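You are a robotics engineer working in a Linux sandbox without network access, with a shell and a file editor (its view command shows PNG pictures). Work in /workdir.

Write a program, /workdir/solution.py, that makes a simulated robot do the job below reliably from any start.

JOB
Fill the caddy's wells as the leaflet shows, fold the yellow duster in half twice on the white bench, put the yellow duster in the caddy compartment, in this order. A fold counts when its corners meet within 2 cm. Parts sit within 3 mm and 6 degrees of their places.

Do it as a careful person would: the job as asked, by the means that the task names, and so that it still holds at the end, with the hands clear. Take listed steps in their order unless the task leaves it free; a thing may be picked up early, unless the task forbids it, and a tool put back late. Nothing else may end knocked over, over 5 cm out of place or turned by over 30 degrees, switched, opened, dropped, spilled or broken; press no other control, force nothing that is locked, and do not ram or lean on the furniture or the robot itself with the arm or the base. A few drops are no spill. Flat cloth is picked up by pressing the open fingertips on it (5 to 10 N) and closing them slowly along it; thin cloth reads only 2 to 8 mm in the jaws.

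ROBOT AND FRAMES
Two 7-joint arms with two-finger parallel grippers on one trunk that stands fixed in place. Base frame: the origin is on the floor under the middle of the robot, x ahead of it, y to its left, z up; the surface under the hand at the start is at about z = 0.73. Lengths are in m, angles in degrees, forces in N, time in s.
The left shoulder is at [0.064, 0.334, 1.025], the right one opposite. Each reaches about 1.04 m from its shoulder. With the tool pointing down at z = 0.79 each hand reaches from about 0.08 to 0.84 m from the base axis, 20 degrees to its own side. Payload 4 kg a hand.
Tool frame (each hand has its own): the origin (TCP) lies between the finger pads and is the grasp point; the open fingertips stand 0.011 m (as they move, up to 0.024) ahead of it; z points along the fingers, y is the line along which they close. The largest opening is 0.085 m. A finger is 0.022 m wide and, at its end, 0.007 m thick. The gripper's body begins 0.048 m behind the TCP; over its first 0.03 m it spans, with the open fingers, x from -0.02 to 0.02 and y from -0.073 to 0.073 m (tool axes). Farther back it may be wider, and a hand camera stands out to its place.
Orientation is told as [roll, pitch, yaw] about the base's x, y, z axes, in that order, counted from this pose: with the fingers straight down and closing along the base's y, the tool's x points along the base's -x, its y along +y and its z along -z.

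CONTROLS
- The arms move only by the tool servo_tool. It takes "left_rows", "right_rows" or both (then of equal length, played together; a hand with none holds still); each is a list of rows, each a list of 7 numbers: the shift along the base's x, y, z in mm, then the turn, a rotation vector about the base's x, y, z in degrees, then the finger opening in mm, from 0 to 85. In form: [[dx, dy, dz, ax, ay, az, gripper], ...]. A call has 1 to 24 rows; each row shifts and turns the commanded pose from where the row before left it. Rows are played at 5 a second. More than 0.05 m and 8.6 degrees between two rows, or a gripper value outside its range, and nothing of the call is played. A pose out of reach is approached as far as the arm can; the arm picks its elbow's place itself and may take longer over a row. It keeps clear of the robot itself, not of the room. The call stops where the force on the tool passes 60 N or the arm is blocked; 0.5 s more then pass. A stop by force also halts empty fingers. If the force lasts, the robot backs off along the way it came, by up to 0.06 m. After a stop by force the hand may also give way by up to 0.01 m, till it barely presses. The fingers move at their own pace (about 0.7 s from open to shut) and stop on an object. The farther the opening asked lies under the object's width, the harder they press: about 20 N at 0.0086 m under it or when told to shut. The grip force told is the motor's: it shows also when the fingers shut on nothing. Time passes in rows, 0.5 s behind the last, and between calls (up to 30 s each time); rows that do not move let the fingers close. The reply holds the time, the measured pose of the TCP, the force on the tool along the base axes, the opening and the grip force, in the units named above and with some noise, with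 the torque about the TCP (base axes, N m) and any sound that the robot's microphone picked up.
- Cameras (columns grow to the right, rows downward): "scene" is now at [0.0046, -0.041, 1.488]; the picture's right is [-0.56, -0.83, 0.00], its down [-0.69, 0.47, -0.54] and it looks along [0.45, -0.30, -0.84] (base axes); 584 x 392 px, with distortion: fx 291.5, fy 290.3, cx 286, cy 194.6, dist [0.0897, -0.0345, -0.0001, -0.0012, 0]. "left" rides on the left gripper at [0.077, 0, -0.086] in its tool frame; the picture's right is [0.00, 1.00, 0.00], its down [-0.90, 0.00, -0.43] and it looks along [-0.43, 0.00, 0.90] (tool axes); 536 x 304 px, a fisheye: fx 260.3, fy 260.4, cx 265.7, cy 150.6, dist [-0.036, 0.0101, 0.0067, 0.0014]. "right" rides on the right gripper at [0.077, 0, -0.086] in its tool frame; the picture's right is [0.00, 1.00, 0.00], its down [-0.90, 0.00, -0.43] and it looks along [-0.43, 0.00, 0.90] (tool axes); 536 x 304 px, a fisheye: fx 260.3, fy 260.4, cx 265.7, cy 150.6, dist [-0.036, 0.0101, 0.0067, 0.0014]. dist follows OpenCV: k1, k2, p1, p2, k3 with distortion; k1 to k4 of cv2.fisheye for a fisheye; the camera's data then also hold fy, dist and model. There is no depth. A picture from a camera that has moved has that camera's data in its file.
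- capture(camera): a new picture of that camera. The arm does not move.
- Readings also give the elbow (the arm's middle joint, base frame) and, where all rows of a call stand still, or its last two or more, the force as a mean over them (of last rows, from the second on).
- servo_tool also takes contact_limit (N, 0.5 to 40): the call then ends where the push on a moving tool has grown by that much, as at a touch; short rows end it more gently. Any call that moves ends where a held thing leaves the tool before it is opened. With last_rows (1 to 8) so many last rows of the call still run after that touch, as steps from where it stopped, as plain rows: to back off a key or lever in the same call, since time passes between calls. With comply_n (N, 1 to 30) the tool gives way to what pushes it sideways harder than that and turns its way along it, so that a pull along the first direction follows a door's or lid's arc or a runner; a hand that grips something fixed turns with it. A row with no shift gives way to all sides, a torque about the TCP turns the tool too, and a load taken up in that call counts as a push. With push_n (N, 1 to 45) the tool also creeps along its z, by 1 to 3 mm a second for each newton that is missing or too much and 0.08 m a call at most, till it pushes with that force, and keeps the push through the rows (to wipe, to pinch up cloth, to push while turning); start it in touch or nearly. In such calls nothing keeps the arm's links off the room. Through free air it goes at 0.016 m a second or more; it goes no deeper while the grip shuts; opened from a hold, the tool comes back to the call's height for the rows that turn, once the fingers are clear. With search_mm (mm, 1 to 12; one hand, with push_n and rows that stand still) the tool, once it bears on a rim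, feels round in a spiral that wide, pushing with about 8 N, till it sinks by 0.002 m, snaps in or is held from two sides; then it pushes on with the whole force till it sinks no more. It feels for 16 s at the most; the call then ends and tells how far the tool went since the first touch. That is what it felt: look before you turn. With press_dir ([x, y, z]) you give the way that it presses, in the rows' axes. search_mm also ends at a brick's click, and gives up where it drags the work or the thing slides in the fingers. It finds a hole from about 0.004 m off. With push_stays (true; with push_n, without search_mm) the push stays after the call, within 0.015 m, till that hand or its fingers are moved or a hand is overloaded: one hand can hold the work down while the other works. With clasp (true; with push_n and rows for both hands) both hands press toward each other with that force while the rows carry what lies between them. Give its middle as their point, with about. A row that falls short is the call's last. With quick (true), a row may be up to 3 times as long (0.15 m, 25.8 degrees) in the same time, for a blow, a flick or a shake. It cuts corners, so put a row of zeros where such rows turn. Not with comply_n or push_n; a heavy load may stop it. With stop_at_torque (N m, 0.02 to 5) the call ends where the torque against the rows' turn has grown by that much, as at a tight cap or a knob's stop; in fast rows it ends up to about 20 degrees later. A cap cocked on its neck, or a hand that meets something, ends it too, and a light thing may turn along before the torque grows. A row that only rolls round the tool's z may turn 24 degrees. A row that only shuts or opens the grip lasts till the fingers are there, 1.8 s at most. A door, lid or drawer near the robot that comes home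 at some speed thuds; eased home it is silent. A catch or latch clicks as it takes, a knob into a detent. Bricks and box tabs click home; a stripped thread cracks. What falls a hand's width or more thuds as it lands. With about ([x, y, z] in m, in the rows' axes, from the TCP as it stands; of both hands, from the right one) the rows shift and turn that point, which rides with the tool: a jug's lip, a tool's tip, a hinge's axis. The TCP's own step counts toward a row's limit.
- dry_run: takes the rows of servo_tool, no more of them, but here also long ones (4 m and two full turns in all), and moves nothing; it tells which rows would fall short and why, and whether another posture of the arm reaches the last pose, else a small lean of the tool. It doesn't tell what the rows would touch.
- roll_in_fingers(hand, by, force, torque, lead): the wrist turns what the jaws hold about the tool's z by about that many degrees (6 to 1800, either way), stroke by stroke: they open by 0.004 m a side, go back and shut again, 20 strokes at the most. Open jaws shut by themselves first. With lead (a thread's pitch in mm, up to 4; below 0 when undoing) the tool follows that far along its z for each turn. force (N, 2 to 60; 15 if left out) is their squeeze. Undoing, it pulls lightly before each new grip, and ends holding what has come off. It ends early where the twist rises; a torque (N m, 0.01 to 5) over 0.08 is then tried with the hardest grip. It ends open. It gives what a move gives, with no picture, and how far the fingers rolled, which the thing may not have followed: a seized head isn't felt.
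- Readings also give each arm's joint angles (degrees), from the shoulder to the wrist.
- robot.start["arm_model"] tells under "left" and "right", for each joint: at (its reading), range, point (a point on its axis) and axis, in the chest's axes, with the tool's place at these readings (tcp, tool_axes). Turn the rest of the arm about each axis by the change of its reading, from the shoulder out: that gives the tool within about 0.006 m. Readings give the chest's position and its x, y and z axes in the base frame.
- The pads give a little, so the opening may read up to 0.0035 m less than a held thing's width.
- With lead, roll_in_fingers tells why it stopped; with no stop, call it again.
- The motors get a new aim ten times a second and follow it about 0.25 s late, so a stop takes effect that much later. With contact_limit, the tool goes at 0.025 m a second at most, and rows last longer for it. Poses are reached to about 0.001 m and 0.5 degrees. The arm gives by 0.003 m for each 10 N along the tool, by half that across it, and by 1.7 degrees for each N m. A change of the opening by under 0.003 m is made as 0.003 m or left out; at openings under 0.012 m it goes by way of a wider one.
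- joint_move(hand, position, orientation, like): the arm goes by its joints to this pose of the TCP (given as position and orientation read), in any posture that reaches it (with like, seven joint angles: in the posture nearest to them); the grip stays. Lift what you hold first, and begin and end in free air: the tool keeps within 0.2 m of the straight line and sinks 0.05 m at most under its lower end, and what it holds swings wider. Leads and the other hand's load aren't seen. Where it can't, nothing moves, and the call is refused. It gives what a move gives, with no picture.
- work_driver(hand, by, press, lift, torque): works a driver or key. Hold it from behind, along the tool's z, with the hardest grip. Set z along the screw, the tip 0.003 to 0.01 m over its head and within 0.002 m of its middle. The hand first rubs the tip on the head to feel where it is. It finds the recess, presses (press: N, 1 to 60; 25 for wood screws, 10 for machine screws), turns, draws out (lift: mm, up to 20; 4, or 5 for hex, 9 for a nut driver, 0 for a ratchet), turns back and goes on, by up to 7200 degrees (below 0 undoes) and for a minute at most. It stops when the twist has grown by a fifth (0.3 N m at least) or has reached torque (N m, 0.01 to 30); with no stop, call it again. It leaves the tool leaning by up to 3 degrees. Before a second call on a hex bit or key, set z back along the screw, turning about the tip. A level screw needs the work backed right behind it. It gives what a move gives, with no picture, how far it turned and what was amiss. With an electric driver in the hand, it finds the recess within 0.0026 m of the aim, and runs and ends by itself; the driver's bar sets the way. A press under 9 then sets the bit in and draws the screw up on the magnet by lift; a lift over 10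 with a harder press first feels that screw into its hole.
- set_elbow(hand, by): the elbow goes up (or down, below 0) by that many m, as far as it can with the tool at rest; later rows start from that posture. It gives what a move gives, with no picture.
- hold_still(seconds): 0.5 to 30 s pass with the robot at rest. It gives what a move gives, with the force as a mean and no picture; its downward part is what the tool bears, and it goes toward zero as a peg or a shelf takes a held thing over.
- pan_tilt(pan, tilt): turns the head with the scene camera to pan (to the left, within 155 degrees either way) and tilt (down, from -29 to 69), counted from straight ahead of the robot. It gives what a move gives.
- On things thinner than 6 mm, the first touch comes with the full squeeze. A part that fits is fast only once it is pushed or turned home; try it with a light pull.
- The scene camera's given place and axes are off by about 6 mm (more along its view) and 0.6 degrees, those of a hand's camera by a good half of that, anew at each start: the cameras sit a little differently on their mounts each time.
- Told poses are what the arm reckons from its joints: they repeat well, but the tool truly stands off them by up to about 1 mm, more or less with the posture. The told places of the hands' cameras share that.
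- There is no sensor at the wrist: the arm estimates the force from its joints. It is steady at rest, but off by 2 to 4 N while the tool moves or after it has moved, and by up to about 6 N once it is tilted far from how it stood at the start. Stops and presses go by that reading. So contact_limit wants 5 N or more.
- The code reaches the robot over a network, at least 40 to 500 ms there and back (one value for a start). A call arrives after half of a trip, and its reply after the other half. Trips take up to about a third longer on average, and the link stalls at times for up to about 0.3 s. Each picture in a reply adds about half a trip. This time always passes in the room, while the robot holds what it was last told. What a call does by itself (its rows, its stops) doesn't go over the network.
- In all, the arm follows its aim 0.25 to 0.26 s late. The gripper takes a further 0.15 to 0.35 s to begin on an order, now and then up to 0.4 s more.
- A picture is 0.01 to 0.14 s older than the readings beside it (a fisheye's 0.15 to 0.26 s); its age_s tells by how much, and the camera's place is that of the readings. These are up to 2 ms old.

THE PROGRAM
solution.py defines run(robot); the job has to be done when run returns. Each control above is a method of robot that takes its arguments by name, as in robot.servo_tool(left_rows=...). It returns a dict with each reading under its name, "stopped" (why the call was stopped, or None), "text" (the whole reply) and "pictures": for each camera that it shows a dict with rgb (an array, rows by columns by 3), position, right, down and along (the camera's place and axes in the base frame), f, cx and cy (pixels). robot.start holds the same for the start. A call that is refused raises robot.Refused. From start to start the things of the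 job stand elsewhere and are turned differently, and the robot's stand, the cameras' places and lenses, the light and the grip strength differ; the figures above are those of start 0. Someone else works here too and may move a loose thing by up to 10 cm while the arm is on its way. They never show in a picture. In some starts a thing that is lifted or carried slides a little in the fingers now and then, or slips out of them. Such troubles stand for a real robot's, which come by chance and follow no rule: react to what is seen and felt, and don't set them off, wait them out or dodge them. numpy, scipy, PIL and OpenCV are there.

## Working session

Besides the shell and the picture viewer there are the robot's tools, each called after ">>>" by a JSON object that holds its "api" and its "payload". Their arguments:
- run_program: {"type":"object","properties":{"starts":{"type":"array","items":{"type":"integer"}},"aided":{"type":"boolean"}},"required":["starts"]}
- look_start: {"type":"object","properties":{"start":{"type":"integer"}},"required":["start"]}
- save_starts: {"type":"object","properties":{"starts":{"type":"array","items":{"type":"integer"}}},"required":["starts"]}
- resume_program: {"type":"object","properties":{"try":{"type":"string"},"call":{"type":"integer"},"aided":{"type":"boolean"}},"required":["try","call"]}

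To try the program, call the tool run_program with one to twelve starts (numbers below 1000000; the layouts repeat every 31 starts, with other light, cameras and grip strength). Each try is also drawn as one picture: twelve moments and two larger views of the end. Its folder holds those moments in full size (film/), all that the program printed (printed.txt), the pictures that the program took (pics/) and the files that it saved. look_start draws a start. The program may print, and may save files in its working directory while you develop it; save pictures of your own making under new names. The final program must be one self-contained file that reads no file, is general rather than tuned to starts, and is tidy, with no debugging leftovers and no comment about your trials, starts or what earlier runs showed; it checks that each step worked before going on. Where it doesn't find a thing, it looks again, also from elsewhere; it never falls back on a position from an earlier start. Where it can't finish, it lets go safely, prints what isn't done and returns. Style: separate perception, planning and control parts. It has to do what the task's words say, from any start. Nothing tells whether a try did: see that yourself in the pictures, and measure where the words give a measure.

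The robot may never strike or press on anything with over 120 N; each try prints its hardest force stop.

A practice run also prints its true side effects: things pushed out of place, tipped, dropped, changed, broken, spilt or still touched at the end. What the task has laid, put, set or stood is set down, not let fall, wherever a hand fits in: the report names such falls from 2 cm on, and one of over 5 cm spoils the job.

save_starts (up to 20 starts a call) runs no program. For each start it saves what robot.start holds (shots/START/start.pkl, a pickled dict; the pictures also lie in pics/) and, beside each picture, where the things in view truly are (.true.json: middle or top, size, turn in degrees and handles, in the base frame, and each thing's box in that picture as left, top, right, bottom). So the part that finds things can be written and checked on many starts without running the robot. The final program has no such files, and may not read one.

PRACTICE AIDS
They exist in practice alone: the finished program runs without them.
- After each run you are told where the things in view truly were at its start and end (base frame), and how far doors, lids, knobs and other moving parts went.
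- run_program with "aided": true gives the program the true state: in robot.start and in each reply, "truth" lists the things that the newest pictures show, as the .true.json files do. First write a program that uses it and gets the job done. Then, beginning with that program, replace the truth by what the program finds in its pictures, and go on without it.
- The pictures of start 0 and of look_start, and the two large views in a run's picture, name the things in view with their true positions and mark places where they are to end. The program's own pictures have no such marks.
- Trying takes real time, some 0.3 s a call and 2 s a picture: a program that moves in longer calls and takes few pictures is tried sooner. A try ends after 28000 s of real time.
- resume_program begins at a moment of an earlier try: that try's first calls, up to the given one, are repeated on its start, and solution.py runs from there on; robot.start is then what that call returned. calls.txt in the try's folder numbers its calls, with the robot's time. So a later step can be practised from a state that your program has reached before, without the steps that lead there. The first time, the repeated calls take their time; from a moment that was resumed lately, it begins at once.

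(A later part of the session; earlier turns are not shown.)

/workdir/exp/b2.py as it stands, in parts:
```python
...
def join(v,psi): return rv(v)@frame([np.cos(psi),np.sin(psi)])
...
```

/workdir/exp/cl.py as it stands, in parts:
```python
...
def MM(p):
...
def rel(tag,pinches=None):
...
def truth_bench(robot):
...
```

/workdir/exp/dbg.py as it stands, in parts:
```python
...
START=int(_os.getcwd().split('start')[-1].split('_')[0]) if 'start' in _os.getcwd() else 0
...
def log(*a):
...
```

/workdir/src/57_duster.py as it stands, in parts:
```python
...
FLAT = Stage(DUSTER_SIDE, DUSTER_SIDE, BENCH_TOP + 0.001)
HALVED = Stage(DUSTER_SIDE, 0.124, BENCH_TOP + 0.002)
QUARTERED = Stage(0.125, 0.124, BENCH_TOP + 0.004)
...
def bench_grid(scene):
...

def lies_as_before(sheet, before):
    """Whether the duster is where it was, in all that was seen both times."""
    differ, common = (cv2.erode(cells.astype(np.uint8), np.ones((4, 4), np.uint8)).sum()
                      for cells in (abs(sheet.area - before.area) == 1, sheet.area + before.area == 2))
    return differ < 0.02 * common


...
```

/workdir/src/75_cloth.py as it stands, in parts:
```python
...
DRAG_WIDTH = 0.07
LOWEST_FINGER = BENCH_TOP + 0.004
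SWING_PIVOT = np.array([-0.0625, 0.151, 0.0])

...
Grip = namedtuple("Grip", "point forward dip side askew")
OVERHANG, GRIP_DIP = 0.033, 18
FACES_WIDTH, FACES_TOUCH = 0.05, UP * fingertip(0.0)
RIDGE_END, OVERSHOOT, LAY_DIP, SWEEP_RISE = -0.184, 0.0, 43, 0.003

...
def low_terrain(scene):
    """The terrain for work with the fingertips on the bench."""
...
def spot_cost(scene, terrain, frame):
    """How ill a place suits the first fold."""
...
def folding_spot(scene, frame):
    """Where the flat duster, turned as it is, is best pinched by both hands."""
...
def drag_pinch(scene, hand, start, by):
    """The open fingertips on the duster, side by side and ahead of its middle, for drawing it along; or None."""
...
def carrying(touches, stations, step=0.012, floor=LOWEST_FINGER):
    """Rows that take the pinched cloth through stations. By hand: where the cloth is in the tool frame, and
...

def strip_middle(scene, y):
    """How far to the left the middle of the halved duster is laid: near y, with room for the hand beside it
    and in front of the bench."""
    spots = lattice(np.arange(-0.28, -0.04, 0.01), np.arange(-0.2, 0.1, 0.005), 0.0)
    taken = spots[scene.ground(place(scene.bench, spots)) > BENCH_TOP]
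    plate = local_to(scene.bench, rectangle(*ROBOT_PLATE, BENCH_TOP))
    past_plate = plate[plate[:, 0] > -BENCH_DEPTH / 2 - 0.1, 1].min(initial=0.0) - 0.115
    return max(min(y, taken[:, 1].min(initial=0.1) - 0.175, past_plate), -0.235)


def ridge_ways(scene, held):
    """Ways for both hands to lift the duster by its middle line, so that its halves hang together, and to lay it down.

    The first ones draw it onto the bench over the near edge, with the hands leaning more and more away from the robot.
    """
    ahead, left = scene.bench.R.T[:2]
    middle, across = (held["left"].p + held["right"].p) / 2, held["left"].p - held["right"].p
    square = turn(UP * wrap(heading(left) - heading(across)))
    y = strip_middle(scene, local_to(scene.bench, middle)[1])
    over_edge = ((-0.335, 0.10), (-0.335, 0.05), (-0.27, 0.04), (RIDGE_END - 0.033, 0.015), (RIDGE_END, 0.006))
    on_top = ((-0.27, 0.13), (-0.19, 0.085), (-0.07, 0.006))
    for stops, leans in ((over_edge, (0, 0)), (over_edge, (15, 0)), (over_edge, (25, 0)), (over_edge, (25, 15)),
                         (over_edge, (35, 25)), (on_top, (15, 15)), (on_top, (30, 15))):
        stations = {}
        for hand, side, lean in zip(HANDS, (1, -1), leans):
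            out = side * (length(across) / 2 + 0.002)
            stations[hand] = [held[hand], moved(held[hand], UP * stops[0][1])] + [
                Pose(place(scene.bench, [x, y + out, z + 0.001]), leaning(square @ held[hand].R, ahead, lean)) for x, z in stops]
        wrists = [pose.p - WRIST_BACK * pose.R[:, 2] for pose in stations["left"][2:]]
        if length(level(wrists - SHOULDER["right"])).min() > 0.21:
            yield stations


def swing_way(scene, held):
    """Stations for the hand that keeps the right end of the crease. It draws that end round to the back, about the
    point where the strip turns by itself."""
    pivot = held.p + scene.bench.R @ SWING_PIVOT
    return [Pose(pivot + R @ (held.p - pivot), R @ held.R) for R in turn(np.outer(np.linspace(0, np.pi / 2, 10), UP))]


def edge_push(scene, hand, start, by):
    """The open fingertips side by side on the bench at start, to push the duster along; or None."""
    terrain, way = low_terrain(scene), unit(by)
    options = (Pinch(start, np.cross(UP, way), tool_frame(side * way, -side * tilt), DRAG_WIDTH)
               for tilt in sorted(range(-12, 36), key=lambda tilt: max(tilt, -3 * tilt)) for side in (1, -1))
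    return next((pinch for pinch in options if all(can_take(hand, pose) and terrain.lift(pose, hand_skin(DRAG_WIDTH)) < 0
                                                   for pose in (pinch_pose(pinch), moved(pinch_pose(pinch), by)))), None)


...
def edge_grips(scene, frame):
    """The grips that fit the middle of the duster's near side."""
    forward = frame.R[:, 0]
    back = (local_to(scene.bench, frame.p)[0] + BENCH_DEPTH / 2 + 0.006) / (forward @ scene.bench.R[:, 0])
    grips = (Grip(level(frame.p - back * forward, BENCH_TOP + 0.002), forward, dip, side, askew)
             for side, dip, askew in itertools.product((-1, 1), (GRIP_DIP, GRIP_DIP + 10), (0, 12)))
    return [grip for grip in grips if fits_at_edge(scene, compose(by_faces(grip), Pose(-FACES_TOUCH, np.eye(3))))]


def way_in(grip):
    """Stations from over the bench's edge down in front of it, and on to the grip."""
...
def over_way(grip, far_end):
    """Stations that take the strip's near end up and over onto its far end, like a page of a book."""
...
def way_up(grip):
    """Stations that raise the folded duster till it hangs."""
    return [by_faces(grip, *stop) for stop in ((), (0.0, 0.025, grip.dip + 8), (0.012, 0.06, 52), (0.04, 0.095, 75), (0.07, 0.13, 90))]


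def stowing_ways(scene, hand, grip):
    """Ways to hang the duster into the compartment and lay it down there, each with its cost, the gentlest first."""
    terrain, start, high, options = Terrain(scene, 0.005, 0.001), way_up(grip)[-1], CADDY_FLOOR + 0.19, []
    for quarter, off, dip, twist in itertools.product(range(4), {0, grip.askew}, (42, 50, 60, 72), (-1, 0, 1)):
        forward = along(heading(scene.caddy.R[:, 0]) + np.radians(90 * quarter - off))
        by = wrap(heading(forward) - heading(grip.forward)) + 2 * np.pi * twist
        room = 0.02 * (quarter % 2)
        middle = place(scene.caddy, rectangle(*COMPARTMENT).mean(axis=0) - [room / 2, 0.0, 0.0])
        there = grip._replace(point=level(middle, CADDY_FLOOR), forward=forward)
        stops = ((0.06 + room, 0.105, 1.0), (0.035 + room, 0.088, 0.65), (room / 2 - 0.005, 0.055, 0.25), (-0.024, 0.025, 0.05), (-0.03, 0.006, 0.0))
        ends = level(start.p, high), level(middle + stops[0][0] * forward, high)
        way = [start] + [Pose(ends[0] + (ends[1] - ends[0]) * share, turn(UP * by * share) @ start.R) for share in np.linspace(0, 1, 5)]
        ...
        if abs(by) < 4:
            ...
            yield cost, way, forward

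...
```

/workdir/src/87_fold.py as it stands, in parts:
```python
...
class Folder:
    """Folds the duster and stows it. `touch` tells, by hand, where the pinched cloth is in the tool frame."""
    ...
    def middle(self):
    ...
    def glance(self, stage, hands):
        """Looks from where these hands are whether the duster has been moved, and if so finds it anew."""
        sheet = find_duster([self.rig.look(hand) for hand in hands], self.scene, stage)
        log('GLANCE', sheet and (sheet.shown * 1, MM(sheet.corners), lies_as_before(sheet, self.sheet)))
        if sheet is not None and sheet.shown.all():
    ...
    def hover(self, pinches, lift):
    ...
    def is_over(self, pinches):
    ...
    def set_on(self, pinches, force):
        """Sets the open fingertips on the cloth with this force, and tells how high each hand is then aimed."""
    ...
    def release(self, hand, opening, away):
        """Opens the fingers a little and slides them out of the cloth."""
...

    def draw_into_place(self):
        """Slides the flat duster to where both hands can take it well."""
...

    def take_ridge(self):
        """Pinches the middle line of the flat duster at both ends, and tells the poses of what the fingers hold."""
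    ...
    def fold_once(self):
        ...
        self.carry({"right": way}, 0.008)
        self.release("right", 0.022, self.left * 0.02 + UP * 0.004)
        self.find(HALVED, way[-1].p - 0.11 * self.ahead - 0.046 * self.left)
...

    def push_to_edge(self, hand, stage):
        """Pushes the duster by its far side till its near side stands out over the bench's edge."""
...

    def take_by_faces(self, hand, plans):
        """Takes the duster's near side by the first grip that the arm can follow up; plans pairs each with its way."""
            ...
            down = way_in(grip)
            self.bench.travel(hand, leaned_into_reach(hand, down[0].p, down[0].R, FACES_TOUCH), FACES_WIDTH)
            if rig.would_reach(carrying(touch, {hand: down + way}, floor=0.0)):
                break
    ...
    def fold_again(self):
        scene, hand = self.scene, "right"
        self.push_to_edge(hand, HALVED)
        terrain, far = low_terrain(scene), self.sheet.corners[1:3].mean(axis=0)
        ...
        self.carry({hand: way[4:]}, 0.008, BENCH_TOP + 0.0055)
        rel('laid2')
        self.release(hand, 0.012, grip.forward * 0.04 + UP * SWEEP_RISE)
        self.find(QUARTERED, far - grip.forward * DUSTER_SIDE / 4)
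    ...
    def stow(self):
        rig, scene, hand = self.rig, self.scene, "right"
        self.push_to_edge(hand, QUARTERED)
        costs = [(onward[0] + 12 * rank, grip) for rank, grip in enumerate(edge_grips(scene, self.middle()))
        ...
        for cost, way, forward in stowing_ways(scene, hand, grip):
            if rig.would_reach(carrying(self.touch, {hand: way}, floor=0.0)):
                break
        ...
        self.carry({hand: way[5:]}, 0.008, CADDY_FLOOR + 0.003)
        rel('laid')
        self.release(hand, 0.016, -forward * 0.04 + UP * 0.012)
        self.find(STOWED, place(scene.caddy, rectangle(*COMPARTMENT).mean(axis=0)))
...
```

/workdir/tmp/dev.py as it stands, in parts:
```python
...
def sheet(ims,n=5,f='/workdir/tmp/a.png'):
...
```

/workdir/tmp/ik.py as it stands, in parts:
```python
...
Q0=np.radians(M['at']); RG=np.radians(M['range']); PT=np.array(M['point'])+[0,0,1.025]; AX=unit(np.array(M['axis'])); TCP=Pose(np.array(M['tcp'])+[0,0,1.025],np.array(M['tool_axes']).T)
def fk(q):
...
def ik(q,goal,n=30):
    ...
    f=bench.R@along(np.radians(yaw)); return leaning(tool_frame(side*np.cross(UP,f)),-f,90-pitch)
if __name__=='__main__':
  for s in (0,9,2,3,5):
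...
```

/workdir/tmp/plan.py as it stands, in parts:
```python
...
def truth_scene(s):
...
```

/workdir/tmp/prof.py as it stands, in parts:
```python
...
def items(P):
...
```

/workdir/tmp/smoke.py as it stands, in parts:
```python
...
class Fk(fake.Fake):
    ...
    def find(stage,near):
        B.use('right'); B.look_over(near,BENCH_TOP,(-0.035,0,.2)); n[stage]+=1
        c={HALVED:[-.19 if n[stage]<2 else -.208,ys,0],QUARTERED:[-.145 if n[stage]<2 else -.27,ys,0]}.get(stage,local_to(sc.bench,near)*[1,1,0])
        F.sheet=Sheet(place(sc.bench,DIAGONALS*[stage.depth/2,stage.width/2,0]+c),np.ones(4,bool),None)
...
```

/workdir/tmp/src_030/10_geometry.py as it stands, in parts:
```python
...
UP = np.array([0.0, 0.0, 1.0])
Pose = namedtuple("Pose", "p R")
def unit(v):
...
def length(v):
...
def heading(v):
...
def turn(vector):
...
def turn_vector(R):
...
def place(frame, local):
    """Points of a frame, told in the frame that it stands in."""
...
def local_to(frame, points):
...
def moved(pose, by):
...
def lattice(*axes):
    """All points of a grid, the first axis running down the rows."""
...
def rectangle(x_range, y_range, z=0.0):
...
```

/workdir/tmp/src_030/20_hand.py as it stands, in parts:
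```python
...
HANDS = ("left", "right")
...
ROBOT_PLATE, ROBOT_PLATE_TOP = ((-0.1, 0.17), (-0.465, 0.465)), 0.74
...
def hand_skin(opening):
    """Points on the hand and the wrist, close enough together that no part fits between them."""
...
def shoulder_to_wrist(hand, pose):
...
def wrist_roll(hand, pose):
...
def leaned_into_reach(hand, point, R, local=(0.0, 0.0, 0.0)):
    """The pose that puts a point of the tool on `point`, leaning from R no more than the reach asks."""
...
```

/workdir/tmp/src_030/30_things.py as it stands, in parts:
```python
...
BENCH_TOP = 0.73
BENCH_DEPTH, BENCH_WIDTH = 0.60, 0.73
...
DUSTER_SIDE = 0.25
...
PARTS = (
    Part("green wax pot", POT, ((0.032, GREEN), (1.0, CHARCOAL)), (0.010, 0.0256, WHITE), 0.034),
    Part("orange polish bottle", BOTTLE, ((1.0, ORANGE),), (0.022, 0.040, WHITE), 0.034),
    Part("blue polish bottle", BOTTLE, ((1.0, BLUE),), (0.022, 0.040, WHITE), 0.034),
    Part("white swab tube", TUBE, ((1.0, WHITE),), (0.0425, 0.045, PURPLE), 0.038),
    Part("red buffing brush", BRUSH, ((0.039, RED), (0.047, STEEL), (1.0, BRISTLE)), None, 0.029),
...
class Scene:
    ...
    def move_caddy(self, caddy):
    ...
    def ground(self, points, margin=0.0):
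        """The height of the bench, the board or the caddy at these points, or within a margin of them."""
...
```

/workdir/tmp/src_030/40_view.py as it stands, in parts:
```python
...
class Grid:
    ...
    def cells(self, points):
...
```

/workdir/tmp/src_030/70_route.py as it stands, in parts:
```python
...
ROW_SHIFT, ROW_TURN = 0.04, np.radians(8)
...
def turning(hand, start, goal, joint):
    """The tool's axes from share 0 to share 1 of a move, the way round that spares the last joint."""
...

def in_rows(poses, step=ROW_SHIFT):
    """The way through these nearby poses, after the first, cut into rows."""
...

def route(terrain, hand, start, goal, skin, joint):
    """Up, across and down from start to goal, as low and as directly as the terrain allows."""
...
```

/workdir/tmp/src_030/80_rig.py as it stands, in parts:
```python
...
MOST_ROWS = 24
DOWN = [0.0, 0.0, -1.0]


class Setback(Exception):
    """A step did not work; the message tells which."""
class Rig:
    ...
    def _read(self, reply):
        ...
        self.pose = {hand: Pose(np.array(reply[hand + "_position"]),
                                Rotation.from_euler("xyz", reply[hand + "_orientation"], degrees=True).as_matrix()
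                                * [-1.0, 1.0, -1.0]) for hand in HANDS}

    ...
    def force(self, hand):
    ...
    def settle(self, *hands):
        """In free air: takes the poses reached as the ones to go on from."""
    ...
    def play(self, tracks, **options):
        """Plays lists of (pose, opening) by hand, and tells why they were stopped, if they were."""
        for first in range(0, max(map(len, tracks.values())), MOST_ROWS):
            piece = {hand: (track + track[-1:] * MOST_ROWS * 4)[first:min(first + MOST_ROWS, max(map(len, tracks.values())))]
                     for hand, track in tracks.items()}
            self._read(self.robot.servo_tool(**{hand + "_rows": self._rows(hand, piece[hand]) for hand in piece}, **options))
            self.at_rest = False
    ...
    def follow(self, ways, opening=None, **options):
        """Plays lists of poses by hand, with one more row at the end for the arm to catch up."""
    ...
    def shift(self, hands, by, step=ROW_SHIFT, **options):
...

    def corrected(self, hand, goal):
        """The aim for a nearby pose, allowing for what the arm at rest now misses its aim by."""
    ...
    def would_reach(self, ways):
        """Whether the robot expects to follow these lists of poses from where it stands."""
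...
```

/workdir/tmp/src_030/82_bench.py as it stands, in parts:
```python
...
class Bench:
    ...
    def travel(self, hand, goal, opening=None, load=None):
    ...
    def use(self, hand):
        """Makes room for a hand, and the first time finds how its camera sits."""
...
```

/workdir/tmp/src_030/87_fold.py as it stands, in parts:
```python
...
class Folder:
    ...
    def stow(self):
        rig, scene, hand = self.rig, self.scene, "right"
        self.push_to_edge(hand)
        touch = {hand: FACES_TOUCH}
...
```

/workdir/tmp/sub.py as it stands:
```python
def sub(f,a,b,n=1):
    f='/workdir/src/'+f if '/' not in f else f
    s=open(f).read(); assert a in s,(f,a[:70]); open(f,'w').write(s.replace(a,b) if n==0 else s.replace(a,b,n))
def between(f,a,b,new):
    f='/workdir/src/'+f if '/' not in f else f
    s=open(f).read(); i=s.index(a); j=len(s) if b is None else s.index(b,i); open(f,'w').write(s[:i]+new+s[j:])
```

```bash
cd /workdir && cat > tmp/t11.py <<'E'
from ik import *
T={'right':FACES_TOUCH}
def swing(q,goal,a):
    for _ in range(int(abs(a)/3)):
        Tp,p,ax=fk(q); J=np.vstack([np.cross(ax,Tp.p-p).T,0.3*ax.T]); n=np.linalg.svd(J)[2][-1]
        w=unit(p[5]-p[1]); r=p[3]-p[1]; r=r-w*(r@w); v=(np.cross(ax[:3],p[3]-p[:3]).T@n[:3])@np.cross(w,unit(r))/length(r)
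        q,_=ik(q+n/v*np.radians(3)*np.sign(a),goal)
    return q
def sim(q,rows):
    Q=[];E=0
    for P in rows: q,e=ik(q,P); Q.append(q); E=max(E,e)
    return np.array(Q),E
if __name__=='__main__':
 for s in map(int,sys.argv[1:]):
    sc=truth_scene(s); B=sc.bench; sc.filled=list(PARTS); sc.move_caddy(sc.caddy); y=min(strip_middle(sc,-.125),-.125)+.06
    g=edge_grips(sc,Pose(place(B,[-.306,y,0]),B.R@turn(UP*.08)))[0]; far=g.point+.225*g.forward
    st=next(stowing_ways(sc,'right',g))
    for name,way in (('fold',way_in(g)+over_way(g,far)),('stow',way_in(g)+way_up(g)+st[1])):
      allr=carrying(T,{'right':way},0.02,0)['right']
      top=allr[0]; q=Q0.copy(); ax,_=turning('right',TCP,top,Q0[6])
      for t in np.linspace(0,1,15): q,e=ik(q,Pose(TCP.p+(top.p-TCP.p)*t,ax(t)))
      o=[]
      for a in (-75,-50,-25,0,25,50,75):
        q0=swing(q,top,a); Q,E=sim(q0,allr); mg=np.degrees(np.minimum(Q-RG[:,0],RG[:,1]-Q)).min(0); mg[3]=99; el=np.array([fk(x)[1][3] for x in Q])
        o.append('%d: j6 %d m%d:%d z%.2f y%.2f%s'%(a,np.degrees(Q[:,5].min()),mg.argmin()+1,mg.min(),el[:,2].min(),el[:,1].max(),'' if E<1e-3 else ' NO'))
      print(s,name,' | '.join(o))
E
python3 tmp/t11.py 0 9 1 2 3 5 10 13 28
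```

```text
0 fold -75: j6 64 m6:14 z1.03 y-0.19 | -50: j6 43 m6:21 z1.08 y-0.22 | -25: j6 36 m6:25 z1.09 y-0.24 | 0: j6 27 m6:29 z1.12 y-0.30 | 25: j6 22 m1:0 z0.99 y-0.36 NO | 50: j6 22 m1:0 z0.95 y-0.36 NO | 75: j6 22 m1:0 z0.78 y-0.35 NO
0 stow -75: j6 68 m6:15 z1.05 y0.07 | -50: j6 44 m6:25 z1.08 y-0.02 | -25: j6 36 m6:30 z1.09 y-0.08 | 0: j6 13 m6:43 z1.12 y-0.26 | 25: j6 21 m1:0 z0.99 y-0.28 NO | 50: j6 21 m1:0 z0.95 y-0.28 NO | 75: j6 23 m1:0 z0.78 y-0.13 NO
9 fold -75: j6 79 m6:3 z1.01 y-0.24 | -50: j6 58 m6:12 z1.08 y-0.26 | -25: j6 49 m6:17 z1.10 y-0.29 | 0: j6 36 m6:23 z1.13 y-0.37 | 25: j6 26 m1:6 z0.98 y-0.41 | 50: j6 34 m1:0 z0.90 y-0.36 NO | 75: j6 43 m1:0 z0.78 y-0.35 NO
9 stow -75: j6 81 m6:0 z1.04 y0.07 | -50: j6 61 m6:24 z1.08 y-0.00 | -25: j6 45 m6:29 z1.10 y-0.14 | 0: j6 11 m6:44 z1.13 y-0.25 | 25: j6 16 m1:6 z0.98 y-0.34 | 50: j6 19 m1:0 z0.90 y-0.36 NO | 75: j6 24 m1:0 z0.78 y-0.35 NO
1 fold -75: j6 64 m6:14 z1.02 y-0.19 | -50: j6 43 m6:21 z1.08 y-0.22 | -25: j6 35 m6:25 z1.09 y-0.24 | 0: j6 27 m6:29 z1.12 y-0.30 | 25: j6 21 m1:0 z0.99 y-0.36 NO | 50: j6 21 m1:0 z0.95 y-0.36 NO | 75: j6 22 m1:0 z0.78 y-0.35 NO
1 stow -75: j6 69 m6:16 z1.05 y0.02 | -50: j6 45 m6:25 z1.08 y-0.08 | -25: j6 36 m6:30 z1.09 y-0.15 | 0: j6 31 m6:43 z1.12 y-0.28 | 25: j6 23 m1:0 z0.99 y-0.34 NO | 50: j6 23 m1:0 z0.95 y-0.34 NO | 75: j6 24 m1:0 z0.78 y-0.34 NO
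2 fold -75: j6 46 m6:0 z1.03 y-0.02 | -50: j6 35 m6:10 z1.06 y-0.04 | -25: j6 -108 m6:8 z1.10 y-0.16 | 0: j6 -25 m6:15 z0.92 y-0.08 | 25: j6 -44 m6:13 z1.05 y-0.13 | 50: j6 4 m6:2 z0.85 y-0.18 | 75: j6 27 m2:0 z0.78 y-0.19 NO
2 stow -75: j6 48 m6:0 z1.03 y-0.02 | -50: j6 36 m6:10 z1.06 y-0.06 | -25: j6 10 m6:39 z1.10 y-0.11 | 0: j6 -23 m2:20 z0.92 y-0.13 | 25: j6 -44 m2:38 z1.05 y-0.18 | 50: j6 4 m2:10 z0.85 y-0.19 | 75: j6 27 m2:0 z0.78 y-0.18
3 fold -75: j6 45 m6:0 z1.06 y-0.02 | -50: j6 30 m6:13 z1.10 y-0.03 | -25: j6 -99 m2:11 z0.85 y-0.16 | 0: j6 -35 m6:24 z0.98 y-0.09 | 25: j6 -67 m6:21 z1.10 y-0.14 | 50: j6 17 m5:5 z0.84 y-0.17 | 75: j6 26 m2:0 z0.78 y-0.18
3 stow -75: j6 46 m6:0 z1.06 y0.00 | -50: j6 31 m6:13 z1.10 y-0.03 | -25: j6 -95 m7:1 z0.85 y-0.13 | 0: j6 -35 m2:29 z0.98 y-0.09 | 25: j6 -67 m6:25 z1.07 y-0.12 | 50: j6 17 m5:5 z0.84 y-0.13 | 75: j6 26 m2:0 z0.78 y-0.12
5 fold -75: j6 71 m6:4 z1.06 y-0.06 | -50: j6 50 m6:19 z1.10 y-0.07 | -25: j6 27 m6:22 z1.13 y-0.10 | 0: j6 3 m6:23 z0.95 y-0.14 | 25: j6 4 m2:15 z0.89 y-0.19 | 50: j6 14 m2:7 z0.83 y-0.23 | 75: j6 34 m2:0 z0.78 y-0.24
5 stow -75: j6 62 m6:4 z1.08 y-0.00 | -50: j6 32 m6:24 z1.13 y-0.05 | -25: j6 -27 m6:28 z1.13 y-0.10 | 0: j6 -21 m2:24 z0.95 y-0.15 | 25: j6 -28 m2:15 z0.89 y-0.21 | 50: j6 15 m7:4 z0.83 y-0.23 | 75: j6 34 m2:0 z0.78 y-0.24
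10 fold -75: j6 50 m6:0 z1.05 y-0.03 | -50: j6 35 m6:13 z1.09 y-0.04 | -25: j6 -102 m6:14 z1.11 y-0.16 | 0: j6 -25 m6:20 z0.93 y-0.09 | 25: j6 -51 m6:18 z1.08 y-0.14 | 50: j6 8 m6:10 z0.85 y-0.18 | 75: j6 25 m2:0 z0.78 y-0.19
10 stow -75: j6 51 m6:0 z1.05 y0.00 | -50: j6 37 m6:13 z1.09 y-0.02 | -25: j6 -96 m7:0 z0.98 y-0.13 NO | 0: j6 -25 m2:22 z0.93 y-0.09 | 25: j6 -51 m6:25 z1.06 y-0.13 | 50: j6 8 m2:10 z0.85 y-0.13 | 75: j6 25 m2:0 z0.78 y-0.12
13 fold -75: j6 70 m6:1 z1.06 y-0.06 | -50: j6 50 m6:12 z1.09 y-0.07 | -25: j6 30 m6:15 z1.12 y-0.09 | 0: j6 1 m6:16 z0.96 y-0.13 | 25: j6 1 m6:12 z0.88 y-0.19 | 50: j6 12 m6:6 z0.83 y-0.22 | 75: j6 35 m2:0 z0.78 y-0.24
13 stow -75: j6 64 m6:1 z1.06 y-0.04 | -50: j6 51 m6:19 z1.12 y-0.12 | -25: j6 32 m6:43 z1.14 y-0.18 | 0: j6 2 m2:26 z0.96 y-0.23 | 25: j6 3 m2:15 z0.88 y-0.30 | 50: j6 14 m2:6 z0.83 y-0.33 | 75: j6 36 m2:0 z0.78 y-0.33
28 fold -75: j6 28 m6:0 z1.03 y0.00 | -50: j6 22 m6:5 z1.04 y-0.03 | -25: j6 -101 m6:15 z1.06 y-0.12 | 0: j6 -42 m6:18 z0.95 y-0.06 | 25: j6 -73 m6:16 z1.06 y-0.11 | 50: j6 19 m2:1 z0.79 y-0.16 | 75: j6 26 m2:0 z0.78 y-0.16 NO
28 stow -75: j6 -41 m6:0 z1.03 y0.02 | -50: j6 -39 m6:5 z1.04 y0.01 | -25: j6 -92 m6:24 z1.06 y0.03 | 0: j6 -40 m2:25 z0.95 y-0.03 | 25: j6 -73 m7:11 z1.06 y0.02 | 50: j6 19 m7:0 z0.79 y-0.09 NO | 75: j6 26 m2:0 z0.78 y-0.09 NO
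```

```bash
cd /workdir && PYTHONPATH=tmp python3 - <<'P'
from sub import *
f='80_rig.py'
sub(f,'''        for first in range(0, max(map(len, tracks.values())), MOST_ROWS):
            piece = {hand: (track + track[-1:] * MOST_ROWS * 4)[first:min(first + MOST_ROWS, max(map(len, tracks.values())))]
                     for hand, track in tracks.items()}
''','''        tracks = playable(self.aim, tracks)
        for first in range(0, max(map(len, tracks.values())), MOST_ROWS):
            piece = {hand: track[first:first + MOST_ROWS] for hand, track in tracks.items()}
''')
sub(f,'''    def corrected(self''','''    def rearrange(self, hand):
        """In free air: brings an arm that has worked itself into an odd posture back to having its elbow up."""
        joints, pose, sign = self.reply[hand + "_joint angles"], self.aim[hand], -1 if hand == "left" else 1
        if abs(joints[2]) < 35 and abs(joints[4]) < 45 and joints[5] > 0:
            return
        bearing, roll = sign * np.degrees([heading(shoulder_to_wrist(hand, pose)), wrist_roll(hand, pose)])
        angles = Rotation.from_matrix(pose.R * TOOL_AT_ZERO).as_euler("xyz", degrees=True)
        log('REARRANGE', np.round(joints))
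        try:
            self._read(self.robot.joint_move(hand=hand, position=pose.p.tolist(), orientation=angles.tolist(),
                                             like=[bearing, 25.0, 0.0, 100.0, 0.0, 55.0, roll]))
        except self.robot.Refused as e:
            log('REFUSED', e)
            self._read(self.robot.set_elbow(hand=hand, by=0.4))
        self.at_rest = False
        self.settle(hand)
        log('REARRANGED', np.round(self.reply[hand + "_joint angles"]), self.reply['text'][:0])

    def corrected(self''')
sub(f,'''.as_matrix()
                                * [-1.0, 1.0, -1.0]) for hand in HANDS}''','''.as_matrix()
                                * TOOL_AT_ZERO) for hand in HANDS}''')
sub(f,'DOWN = [0.0, 0.0, -1.0]\n','DOWN = [0.0, 0.0, -1.0]\nTOOL_AT_ZERO = [-1.0, 1.0, -1.0]\n')
f='70_route.py'
between(f,'def in_rows','def route','''def rows_between(a, b, step=ROW_SHIFT):
    return int(max(length(b.p - a.p) / step, length(turn_vector(b.R @ a.R.T)) / ROW_TURN) / 1.04) + 1


def poses_between(a, b, count):
    """Evenly from after a up to b."""
    by = turn_vector(b.R @ a.R.T)
    return [Pose(a.p + (b.p - a.p) * share, turn(by * share) @ a.R) for share in np.arange(1, count + 1) / count]


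def in_rows(poses, step=ROW_SHIFT):
    """The way through these nearby poses, after the first, cut into rows."""
    return [row for a, b in zip(poses, poses[1:]) for row in poses_between(a, b, rows_between(a, b, step))]


def playable(starts, tracks):
    """Lists of (pose, opening) by hand, made equally long, with every step that is too long for a row cut up."""
    rows, lasts = {hand: [] for hand in tracks}, dict(starts)
    for k in range(max(map(len, tracks.values()))):
        goals = {hand: track[min(k, len(track) - 1)] for hand, track in tracks.items()}
        count = max(rows_between(lasts[hand], pose) for hand, (pose, _) in goals.items())
        for hand, (pose, opening) in goals.items():
            rows[hand] += [(row, opening) for row in poses_between(lasts[hand], pose, count)]
            lasts[hand] = pose
    return rows


''')
f='57_duster.py'
sub(f,'''def lies_as_before(sheet, before):
    """Whether the duster is where it was, in all that was seen both times."""
    differ, common = (cv2.erode(cells.astype(np.uint8), np.ones((4, 4), np.uint8)).sum()''','''def lies_as_before(scene, sheet, before):
    """Whether the duster is where it was, in all of the bench's top that was seen both times."""
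    on_top = bench_grid(scene).local[..., 0] > 0.015 - BENCH_DEPTH / 2
    differ, common = (cv2.erode((cells & on_top).astype(np.uint8), np.ones((4, 4), np.uint8)).sum()''')
f='75_cloth.py'
between(f,'def strip_middle','def ridge_ways','''def past_plate(scene):
    """The leftmost place along the bench's near edge at which a level hand is well clear of the robot's plate."""
    plate = local_to(scene.bench, rectangle(*ROBOT_PLATE, BENCH_TOP))
    return plate[plate[:, 0] > -BENCH_DEPTH / 2 - 0.1, 1].min(initial=0.1) - 0.055


def strip_middle(scene, y):
    """How far to the left the middle of the halved duster is laid: near y, with room to swing it round."""
    spots = lattice(np.arange(-0.28, -0.04, 0.01), np.arange(-0.2, 0.1, 0.005), 0.0)
    taken = spots[scene.ground(place(scene.bench, spots)) > BENCH_TOP]
    return max(min(y, taken[:, 1].min(initial=0.1) - 0.185, past_plate(scene) - 0.062), -0.235)


''')
sub(f,'np.linspace(0, np.pi / 2, 10)','np.linspace(0, SWING, 11)')
sub(f,'SWING_PIVOT = np.array([-0.0625, 0.151, 0.0])','SWING_PIVOT, SWING = np.array([-0.0625, 0.151, 0.0]), np.radians(101)')
sub(f,'OVERHANG, GRIP_DIP = 0.033, 18','OVERHANG, GRIP_DIP, GRIP_GAP = 0.021, 18, 0.004')
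sub(f,'RIDGE_END, OVERSHOOT, LAY_DIP, SWEEP_RISE = -0.184, 0.0, 43, 0.003','RIDGE_END, OVERSHOOT, LAY_DIP, SWEEP_RISE = -0.18, -0.005, 43, 0.003')
sub(f,'BENCH_DEPTH / 2 + 0.006) / (forward','BENCH_DEPTH / 2 + GRIP_GAP) / (forward')
sub(f,'(GRIP_DIP, GRIP_DIP + 10), (0, 12))','(GRIP_DIP, GRIP_DIP + 10), (0, 12, 22))')
sub(f,'terrain, way = low_terrain(scene), unit(by)','terrain, way = low_terrain(scene), -scene.bench.R[:, 0]')
sub(f,'stops = ((0.06 + room, 0.105, 1.0), (0.035 + room, 0.088, 0.65), (room / 2 - 0.005, 0.055, 0.25), (-0.024, 0.025, 0.05), (-0.03, 0.006, 0.0))',
 'stops = ((0.055 + room, 0.12, 1.0), (0.028 + room, 0.098, 0.65), (room / 2 - 0.014, 0.06, 0.25), (-0.036, 0.027, 0.05), (-0.043, 0.006, 0.0))')
sub(f,'(0.04, 0.095, 75), (0.07, 0.13, 90))','(0.045, 0.1, 75), (0.08, 0.14, 90))')
f='87_fold.py'
sub(f,'lies_as_before(sheet, self.sheet)','lies_as_before(self.scene, sheet, self.sheet)',0)
between(f,'    def draw_into_place','    def take_ridge','''    def draw(self, stage, by):
        """Slides the duster along under two fingertips, unless it turns out to have been moved meanwhile."""
        rig, hand, start = self.rig, "right", self.middle().p
        pinch = drag_pinch(self.scene, hand, start, by)
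        if pinch is None:
            raise Setback("the duster is out of reach")
        self.bench.use(hand)
        self.hover({hand: pinch}, 0.12)
        self.glance(stage, [hand])
        if length(self.middle().p - start) < 0.01 and self.is_over({hand: pinch}):
            self.set_on({hand: pinch}, 6)
            rig.shift([hand], by, 0.008)
            log('DRAGGED', rig.force(hand))
            rig.shift([hand], UP * 0.03, 0.01)
            self.find(stage, start + by)
            rel('dragged')

    def draw_into_place(self):
        """Slides the flat duster to where both hands can take it well."""
        scene = self.scene
        for attempt in range(5):
            frame = self.middle()
            spot = folding_spot(scene, frame)
            if spot is None:
                raise Setback("there is no room to fold the duster")
            terrain = low_terrain(scene)
            log('SPOT', MM(frame.p), MM(spot.p), spot_cost(scene, terrain, frame), spot_cost(scene, terrain, spot))
            if spot_cost(scene, terrain, frame) < spot_cost(scene, terrain, spot) + 2 + 2 * attempt:
                return
            self.draw(FLAT, spot.p - frame.p)

''')
sub(f,'self.release("right", 0.022, self.left * 0.02 + UP * 0.004)','self.release("right", 0.022, self.left * 0.015 + UP * 0.004)')
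between(f,'    def push_to_edge','    def take_by_faces','''    def way_to_edge(self, near_side, overhang):
        """The shift that brings the middle of the duster's near side out over the bench's edge, where it can be taken."""
        x, y, _ = local_to(self.scene.bench, near_side)
        return (-BENCH_DEPTH / 2 - overhang - x) * self.ahead + min(past_plate(self.scene) - y, 0.0) * self.left

    def draw_to_edge(self):
        """Sees to it that the near end of the halved duster stands out over the bench's edge."""
        for _ in range(4):
            frame = self.middle()
            by = self.way_to_edge(self.sheet.corners[1:3].mean(axis=0) - DUSTER_SIDE * frame.R[:, 0], OVERHANG + 0.004)
            log('TO EDGE', by @ self.scene.bench.R * 1000)
            if abs(by @ self.ahead + 0.007) < 0.016 and edge_grips(self.scene, frame):
                return
            self.draw(HALVED, by)
        raise Setback("the halved duster could not be brought to the bench's edge")

    def push_to_edge(self, hand):
        """Pushes the folded duster by its far side till its near side stands out over the bench's edge."""
        rig, scene, pushes = self.rig, self.scene, 0
        for attempt in range(9):
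            near, far = self.sheet.corners[[0, 3]].mean(axis=0), self.sheet.corners[1:3].mean(axis=0)
            by = self.way_to_edge(near, OVERHANG)
            short = -by @ self.ahead
            log('SHORT BY', round(short * 1000))
            if short < 0.003 + 0.001 * pushes:
                return
            by = -short * self.ahead + max(by @ self.left, -0.3 * short) * self.left
            push = edge_push(scene, hand, far + 0.03 * self.ahead, by - 0.03 * self.ahead)
            if push is None:
                raise Setback("the duster's far side is out of reach")
            if attempt and self.is_over({hand: push}):
                self.set_on({hand: push}, 3)
                tips = place(rig.aim[hand], hand_skin(DRAG_WIDTH))
                gap = np.min((tips[tips[:, 2] < BENCH_TOP + 0.005] - far) @ self.ahead)
                rig.follow({hand: in_rows([rig.aim[hand], moved(rig.aim[hand], -gap * self.ahead), moved(rig.aim[hand], by - gap * self.ahead)], 0.007)})
                log('PUSHED', round(gap * 1000), round(short * 1000), rig.force(hand))
                rig.shift([hand], self.ahead * 0.008 + UP * 0.04, 0.02)
                self.find(QUARTERED, (near + far) / 2 + by)
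                pushes += 1
                rel('pushed')
            else:
                self.hover({hand: push}, 0.11)
                self.glance(QUARTERED, [hand])
        raise Setback("the folded duster could not be pushed to the bench's edge")

''')
sub(f,'''            self.bench.travel(hand, leaned_into_reach(hand, down[0].p, down[0].R, FACES_TOUCH), FACES_WIDTH)
''','''            self.bench.travel(hand, leaned_into_reach(hand, down[0].p + UP * 0.06, down[0].R, FACES_TOUCH), FACES_WIDTH)
            rig.rearrange(hand)
''')
sub(f,'self.push_to_edge(hand, HALVED)','self.draw_to_edge()')
sub(f,'self.push_to_edge(hand, QUARTERED)','self.push_to_edge(hand)')
sub(f,"        rel('laid2')\n","        rel('laid2'); log('JOINTS', np.round(self.rig.reply['right_joint angles']), self.rig.reply['right_elbow'])\n")
sub(f,"        rel('laid')\n","        rel('laid'); log('JOINTS', np.round(self.rig.reply['right_joint angles']), self.rig.reply['right_elbow'])\n")
sub(f,'''            if rig.would_reach(carrying(self.touch, {hand: way}, floor=0.0)):''','''            away = -forward * 0.03 + UP * 0.015
            if rig.would_reach(carrying(self.touch, {hand: way + [moved(way[-1], away), moved(way[-1], away + UP * 0.06)]}, floor=0.0)):''')
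sub(f,'self.release(hand, 0.016, -forward * 0.04 + UP * 0.012)','self.release(hand, 0.016, away)')
P
cat > exp/c1.py <<'E'
VAR={0:(-0.18,0.021),1:(-0.18,0.018),9:(-0.18,0.021),12:(-0.155,0.024),
     2:(-0.18,0.021),3:(-0.18,0.018),5:(-0.18,0.024),6:(-0.155,0.021),10:(-0.18,0.018),13:(-0.18,0.021),28:(-0.18,0.024)}
RIDGE_END,OVERHANG=VAR[START%31]
def run2(robot):
    log('VAR',VAR[START%31]); B=truth_bench(robot); F=Folder(B)
    F.fold_once(); F.fold_again(); F.stow(); log('DONE')
E
cat tmp/fake.py | head -40; sed -i 's/-.19 if n\[stage\]<2 else -.208/-.17 if n[stage]<2 else -.2/; s/else -.27,/else -.259,/' tmp/smoke.py; python3 tmp/smoke.py 0 2 9; ./build.sh exp/dbg.py exp/cl.py exp/c1.py; python3 tmp/t6.py 0 1 9 3 5
```

```text
"""kinematic stand-in for the robot to catch plain errors"""
import pickle,numpy as np,sys,os
from scipy.spatial.transform import Rotation as R
class Fake:
    class Refused(Exception): pass
    def __init__(s,k):
        s.start=pickle.load(open(f'/workdir/shots/{k}/start.pkl','rb')); s.o=dict(s.start); s.o['stopped']=None; s.o['text']=''
    def servo_tool(s,**a):
        o=dict(s.o)
        for h in('left','right'):
            rows=a.get(h+'_rows',[]); assert len(rows)<=24
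            for r in rows:
                assert np.linalg.norm(r[:3])<=50 and np.linalg.norm(r[3:6])<=8.6 and 0<=r[6]<=85,r
                o[h+'_position']=list(np.array(o[h+'_position'])+np.array(r[:3])/1000); o[h+'_orientation']=list((R.from_rotvec(r[3:6],degrees=True)*R.from_euler('xyz',o[h+'_orientation'],degrees=True)).as_euler('xyz',degrees=True)); o[h+'_gripper_width']=r[6]/1000
                q=list(o[h+'_joint angles']); q[6]+=r[5]*(-1 if h=='left' else 1); o[h+'_joint angles']=q
        o['time']+=0.5+0.2*max(len(a.get(h+'_rows',[])) for h in('left','right')); s.o=o; return o
    def hold_still(s,seconds): s.o=dict(s.o); s.o['time']+=seconds; return s.o
    def capture(s,camera): return {'pictures':s.start['pictures'],'text':''}
    def dry_run(s,**a): return {'text':''}
if __name__=='__main__':
    os.makedirs('/tmp/fk_start%s'%sys.argv[1],exist_ok=True); os.chdir('/tmp/fk_start%s'%sys.argv[1]); sys.path.insert(0,'/workdir'); import solution; solution.run(Fake(int(sys.argv[1]))); print(open('log.txt').read())
dragged flat pinched fold1 swung dragged low clamped laid2 fold2 pushed low clamped hang3 over laid end 0 194
flat pinched fold1 swung dragged 2431 solution.py
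0 -0.2 push 0B | 6/6 | (18, -1, 0) yaw0 lay43 mg (6, 4, 1) e0 | (18, -1, 0) mg (6, 4, 1) e0 dir 90 dip 50
1 -0.21 push 0B | 6/6 | (18, -1, 0) yaw0 lay43 mg (6, 4, 1) e0 | (18, -1, 0) mg (6, 4, 1) e0 dir 88 dip 50
9 -0.23 push 0B | 4/4 | (18, -1, 12) yaw12 lay41 mg (6, 4, 7) e0 | (18, -1, 12) mg (6, 4, 4) e0 dir 96 dip 48
3 -0.13 push 14F | 12/12 | (18, -1, 0) yaw0 lay76 mg (10, 4, 23) e0 | (18, -1, 0) mg (10, 4, 14) e0 dir 90 dip 50
5 -0.23 push -10B | 12/12 | (18, -1, 0) yaw0 lay66 mg (23, 2, 35) e0 | (18, -1, 0) mg (19, 4, 98) e0 dir 6 dip 50Traceback (most recent call last):
  File "/workdir/tmp/smoke.py", line 16, in <module>
    F.fold_once(); F.fold_again(); F.stow(); print(s,round(B.rig.reply['time']))
                   ~~~~~~~~~~~~^^
  File "/workdir/src/87_fold.py", line 268, in fold_again
    grip, way = self.take_by_faces(hand, [(grip, way) for grip, way in plans
                ~~~~~~~~~~~~~~~~~~^^^^^^^^^^^^^^^^^^^^^^^^^^^^^^^^^^^^^^^^^^
                                          if is_free(terrain, hand, carrying({hand: FACES_TOUCH}, {hand: way[2:]})[hand])])
                                          ^^^^^^^^^^^^^^^^^^^^^^^^^^^^^^^^^^^^^^^^^^^^^^^^^^^^^^^^^^^^^^^^^^^^^^^^^^^^^^^^^
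  File "/workdir/src/87_fold.py", line 243, in take_by_faces
    rig.rearrange(hand)
    ~~~~~~~~~~~~~^^^^^^
  File "/workdir/src/80_rig.py", line 128, in rearrange
    self._read(self.robot.joint_move(hand=hand, position=pose.p.tolist(), orientation=angles.tolist(),
               ^^^^^^^^^^^^^^^^^^^^^
AttributeError: 'Fk' object has no attribute 'joint_move'
```

```bash
cd /workdir && PYTHONPATH=tmp python3 - <<'P'
from sub import *
sub('87_fold.py','abs(by @ self.ahead + 0.007) < 0.016','-0.009 < by @ self.ahead < 0.016')
sub('/workdir/tmp/fake.py',"    def hold_still","    def joint_move(s,**a): return s.o\n    def hold_still")
P
python3 tmp/smoke.py 0 2 9; ./build.sh exp/dbg.py exp/cl.py exp/c1.py
```

```text
dragged flat pinched fold1 swung dragged low clamped laid2 fold2 pushed low clamped hang3 over laid end 0 194
flat pinched fold1 swung dragged low clamped laid2 fold2 pushed low clamped hang3 over laid end 2 176
dragged flat pinched fold1 swung dragged low clamped laid2 fold2 pushed low clamped hang3 over laid end 9 198
2431 solution.py
```

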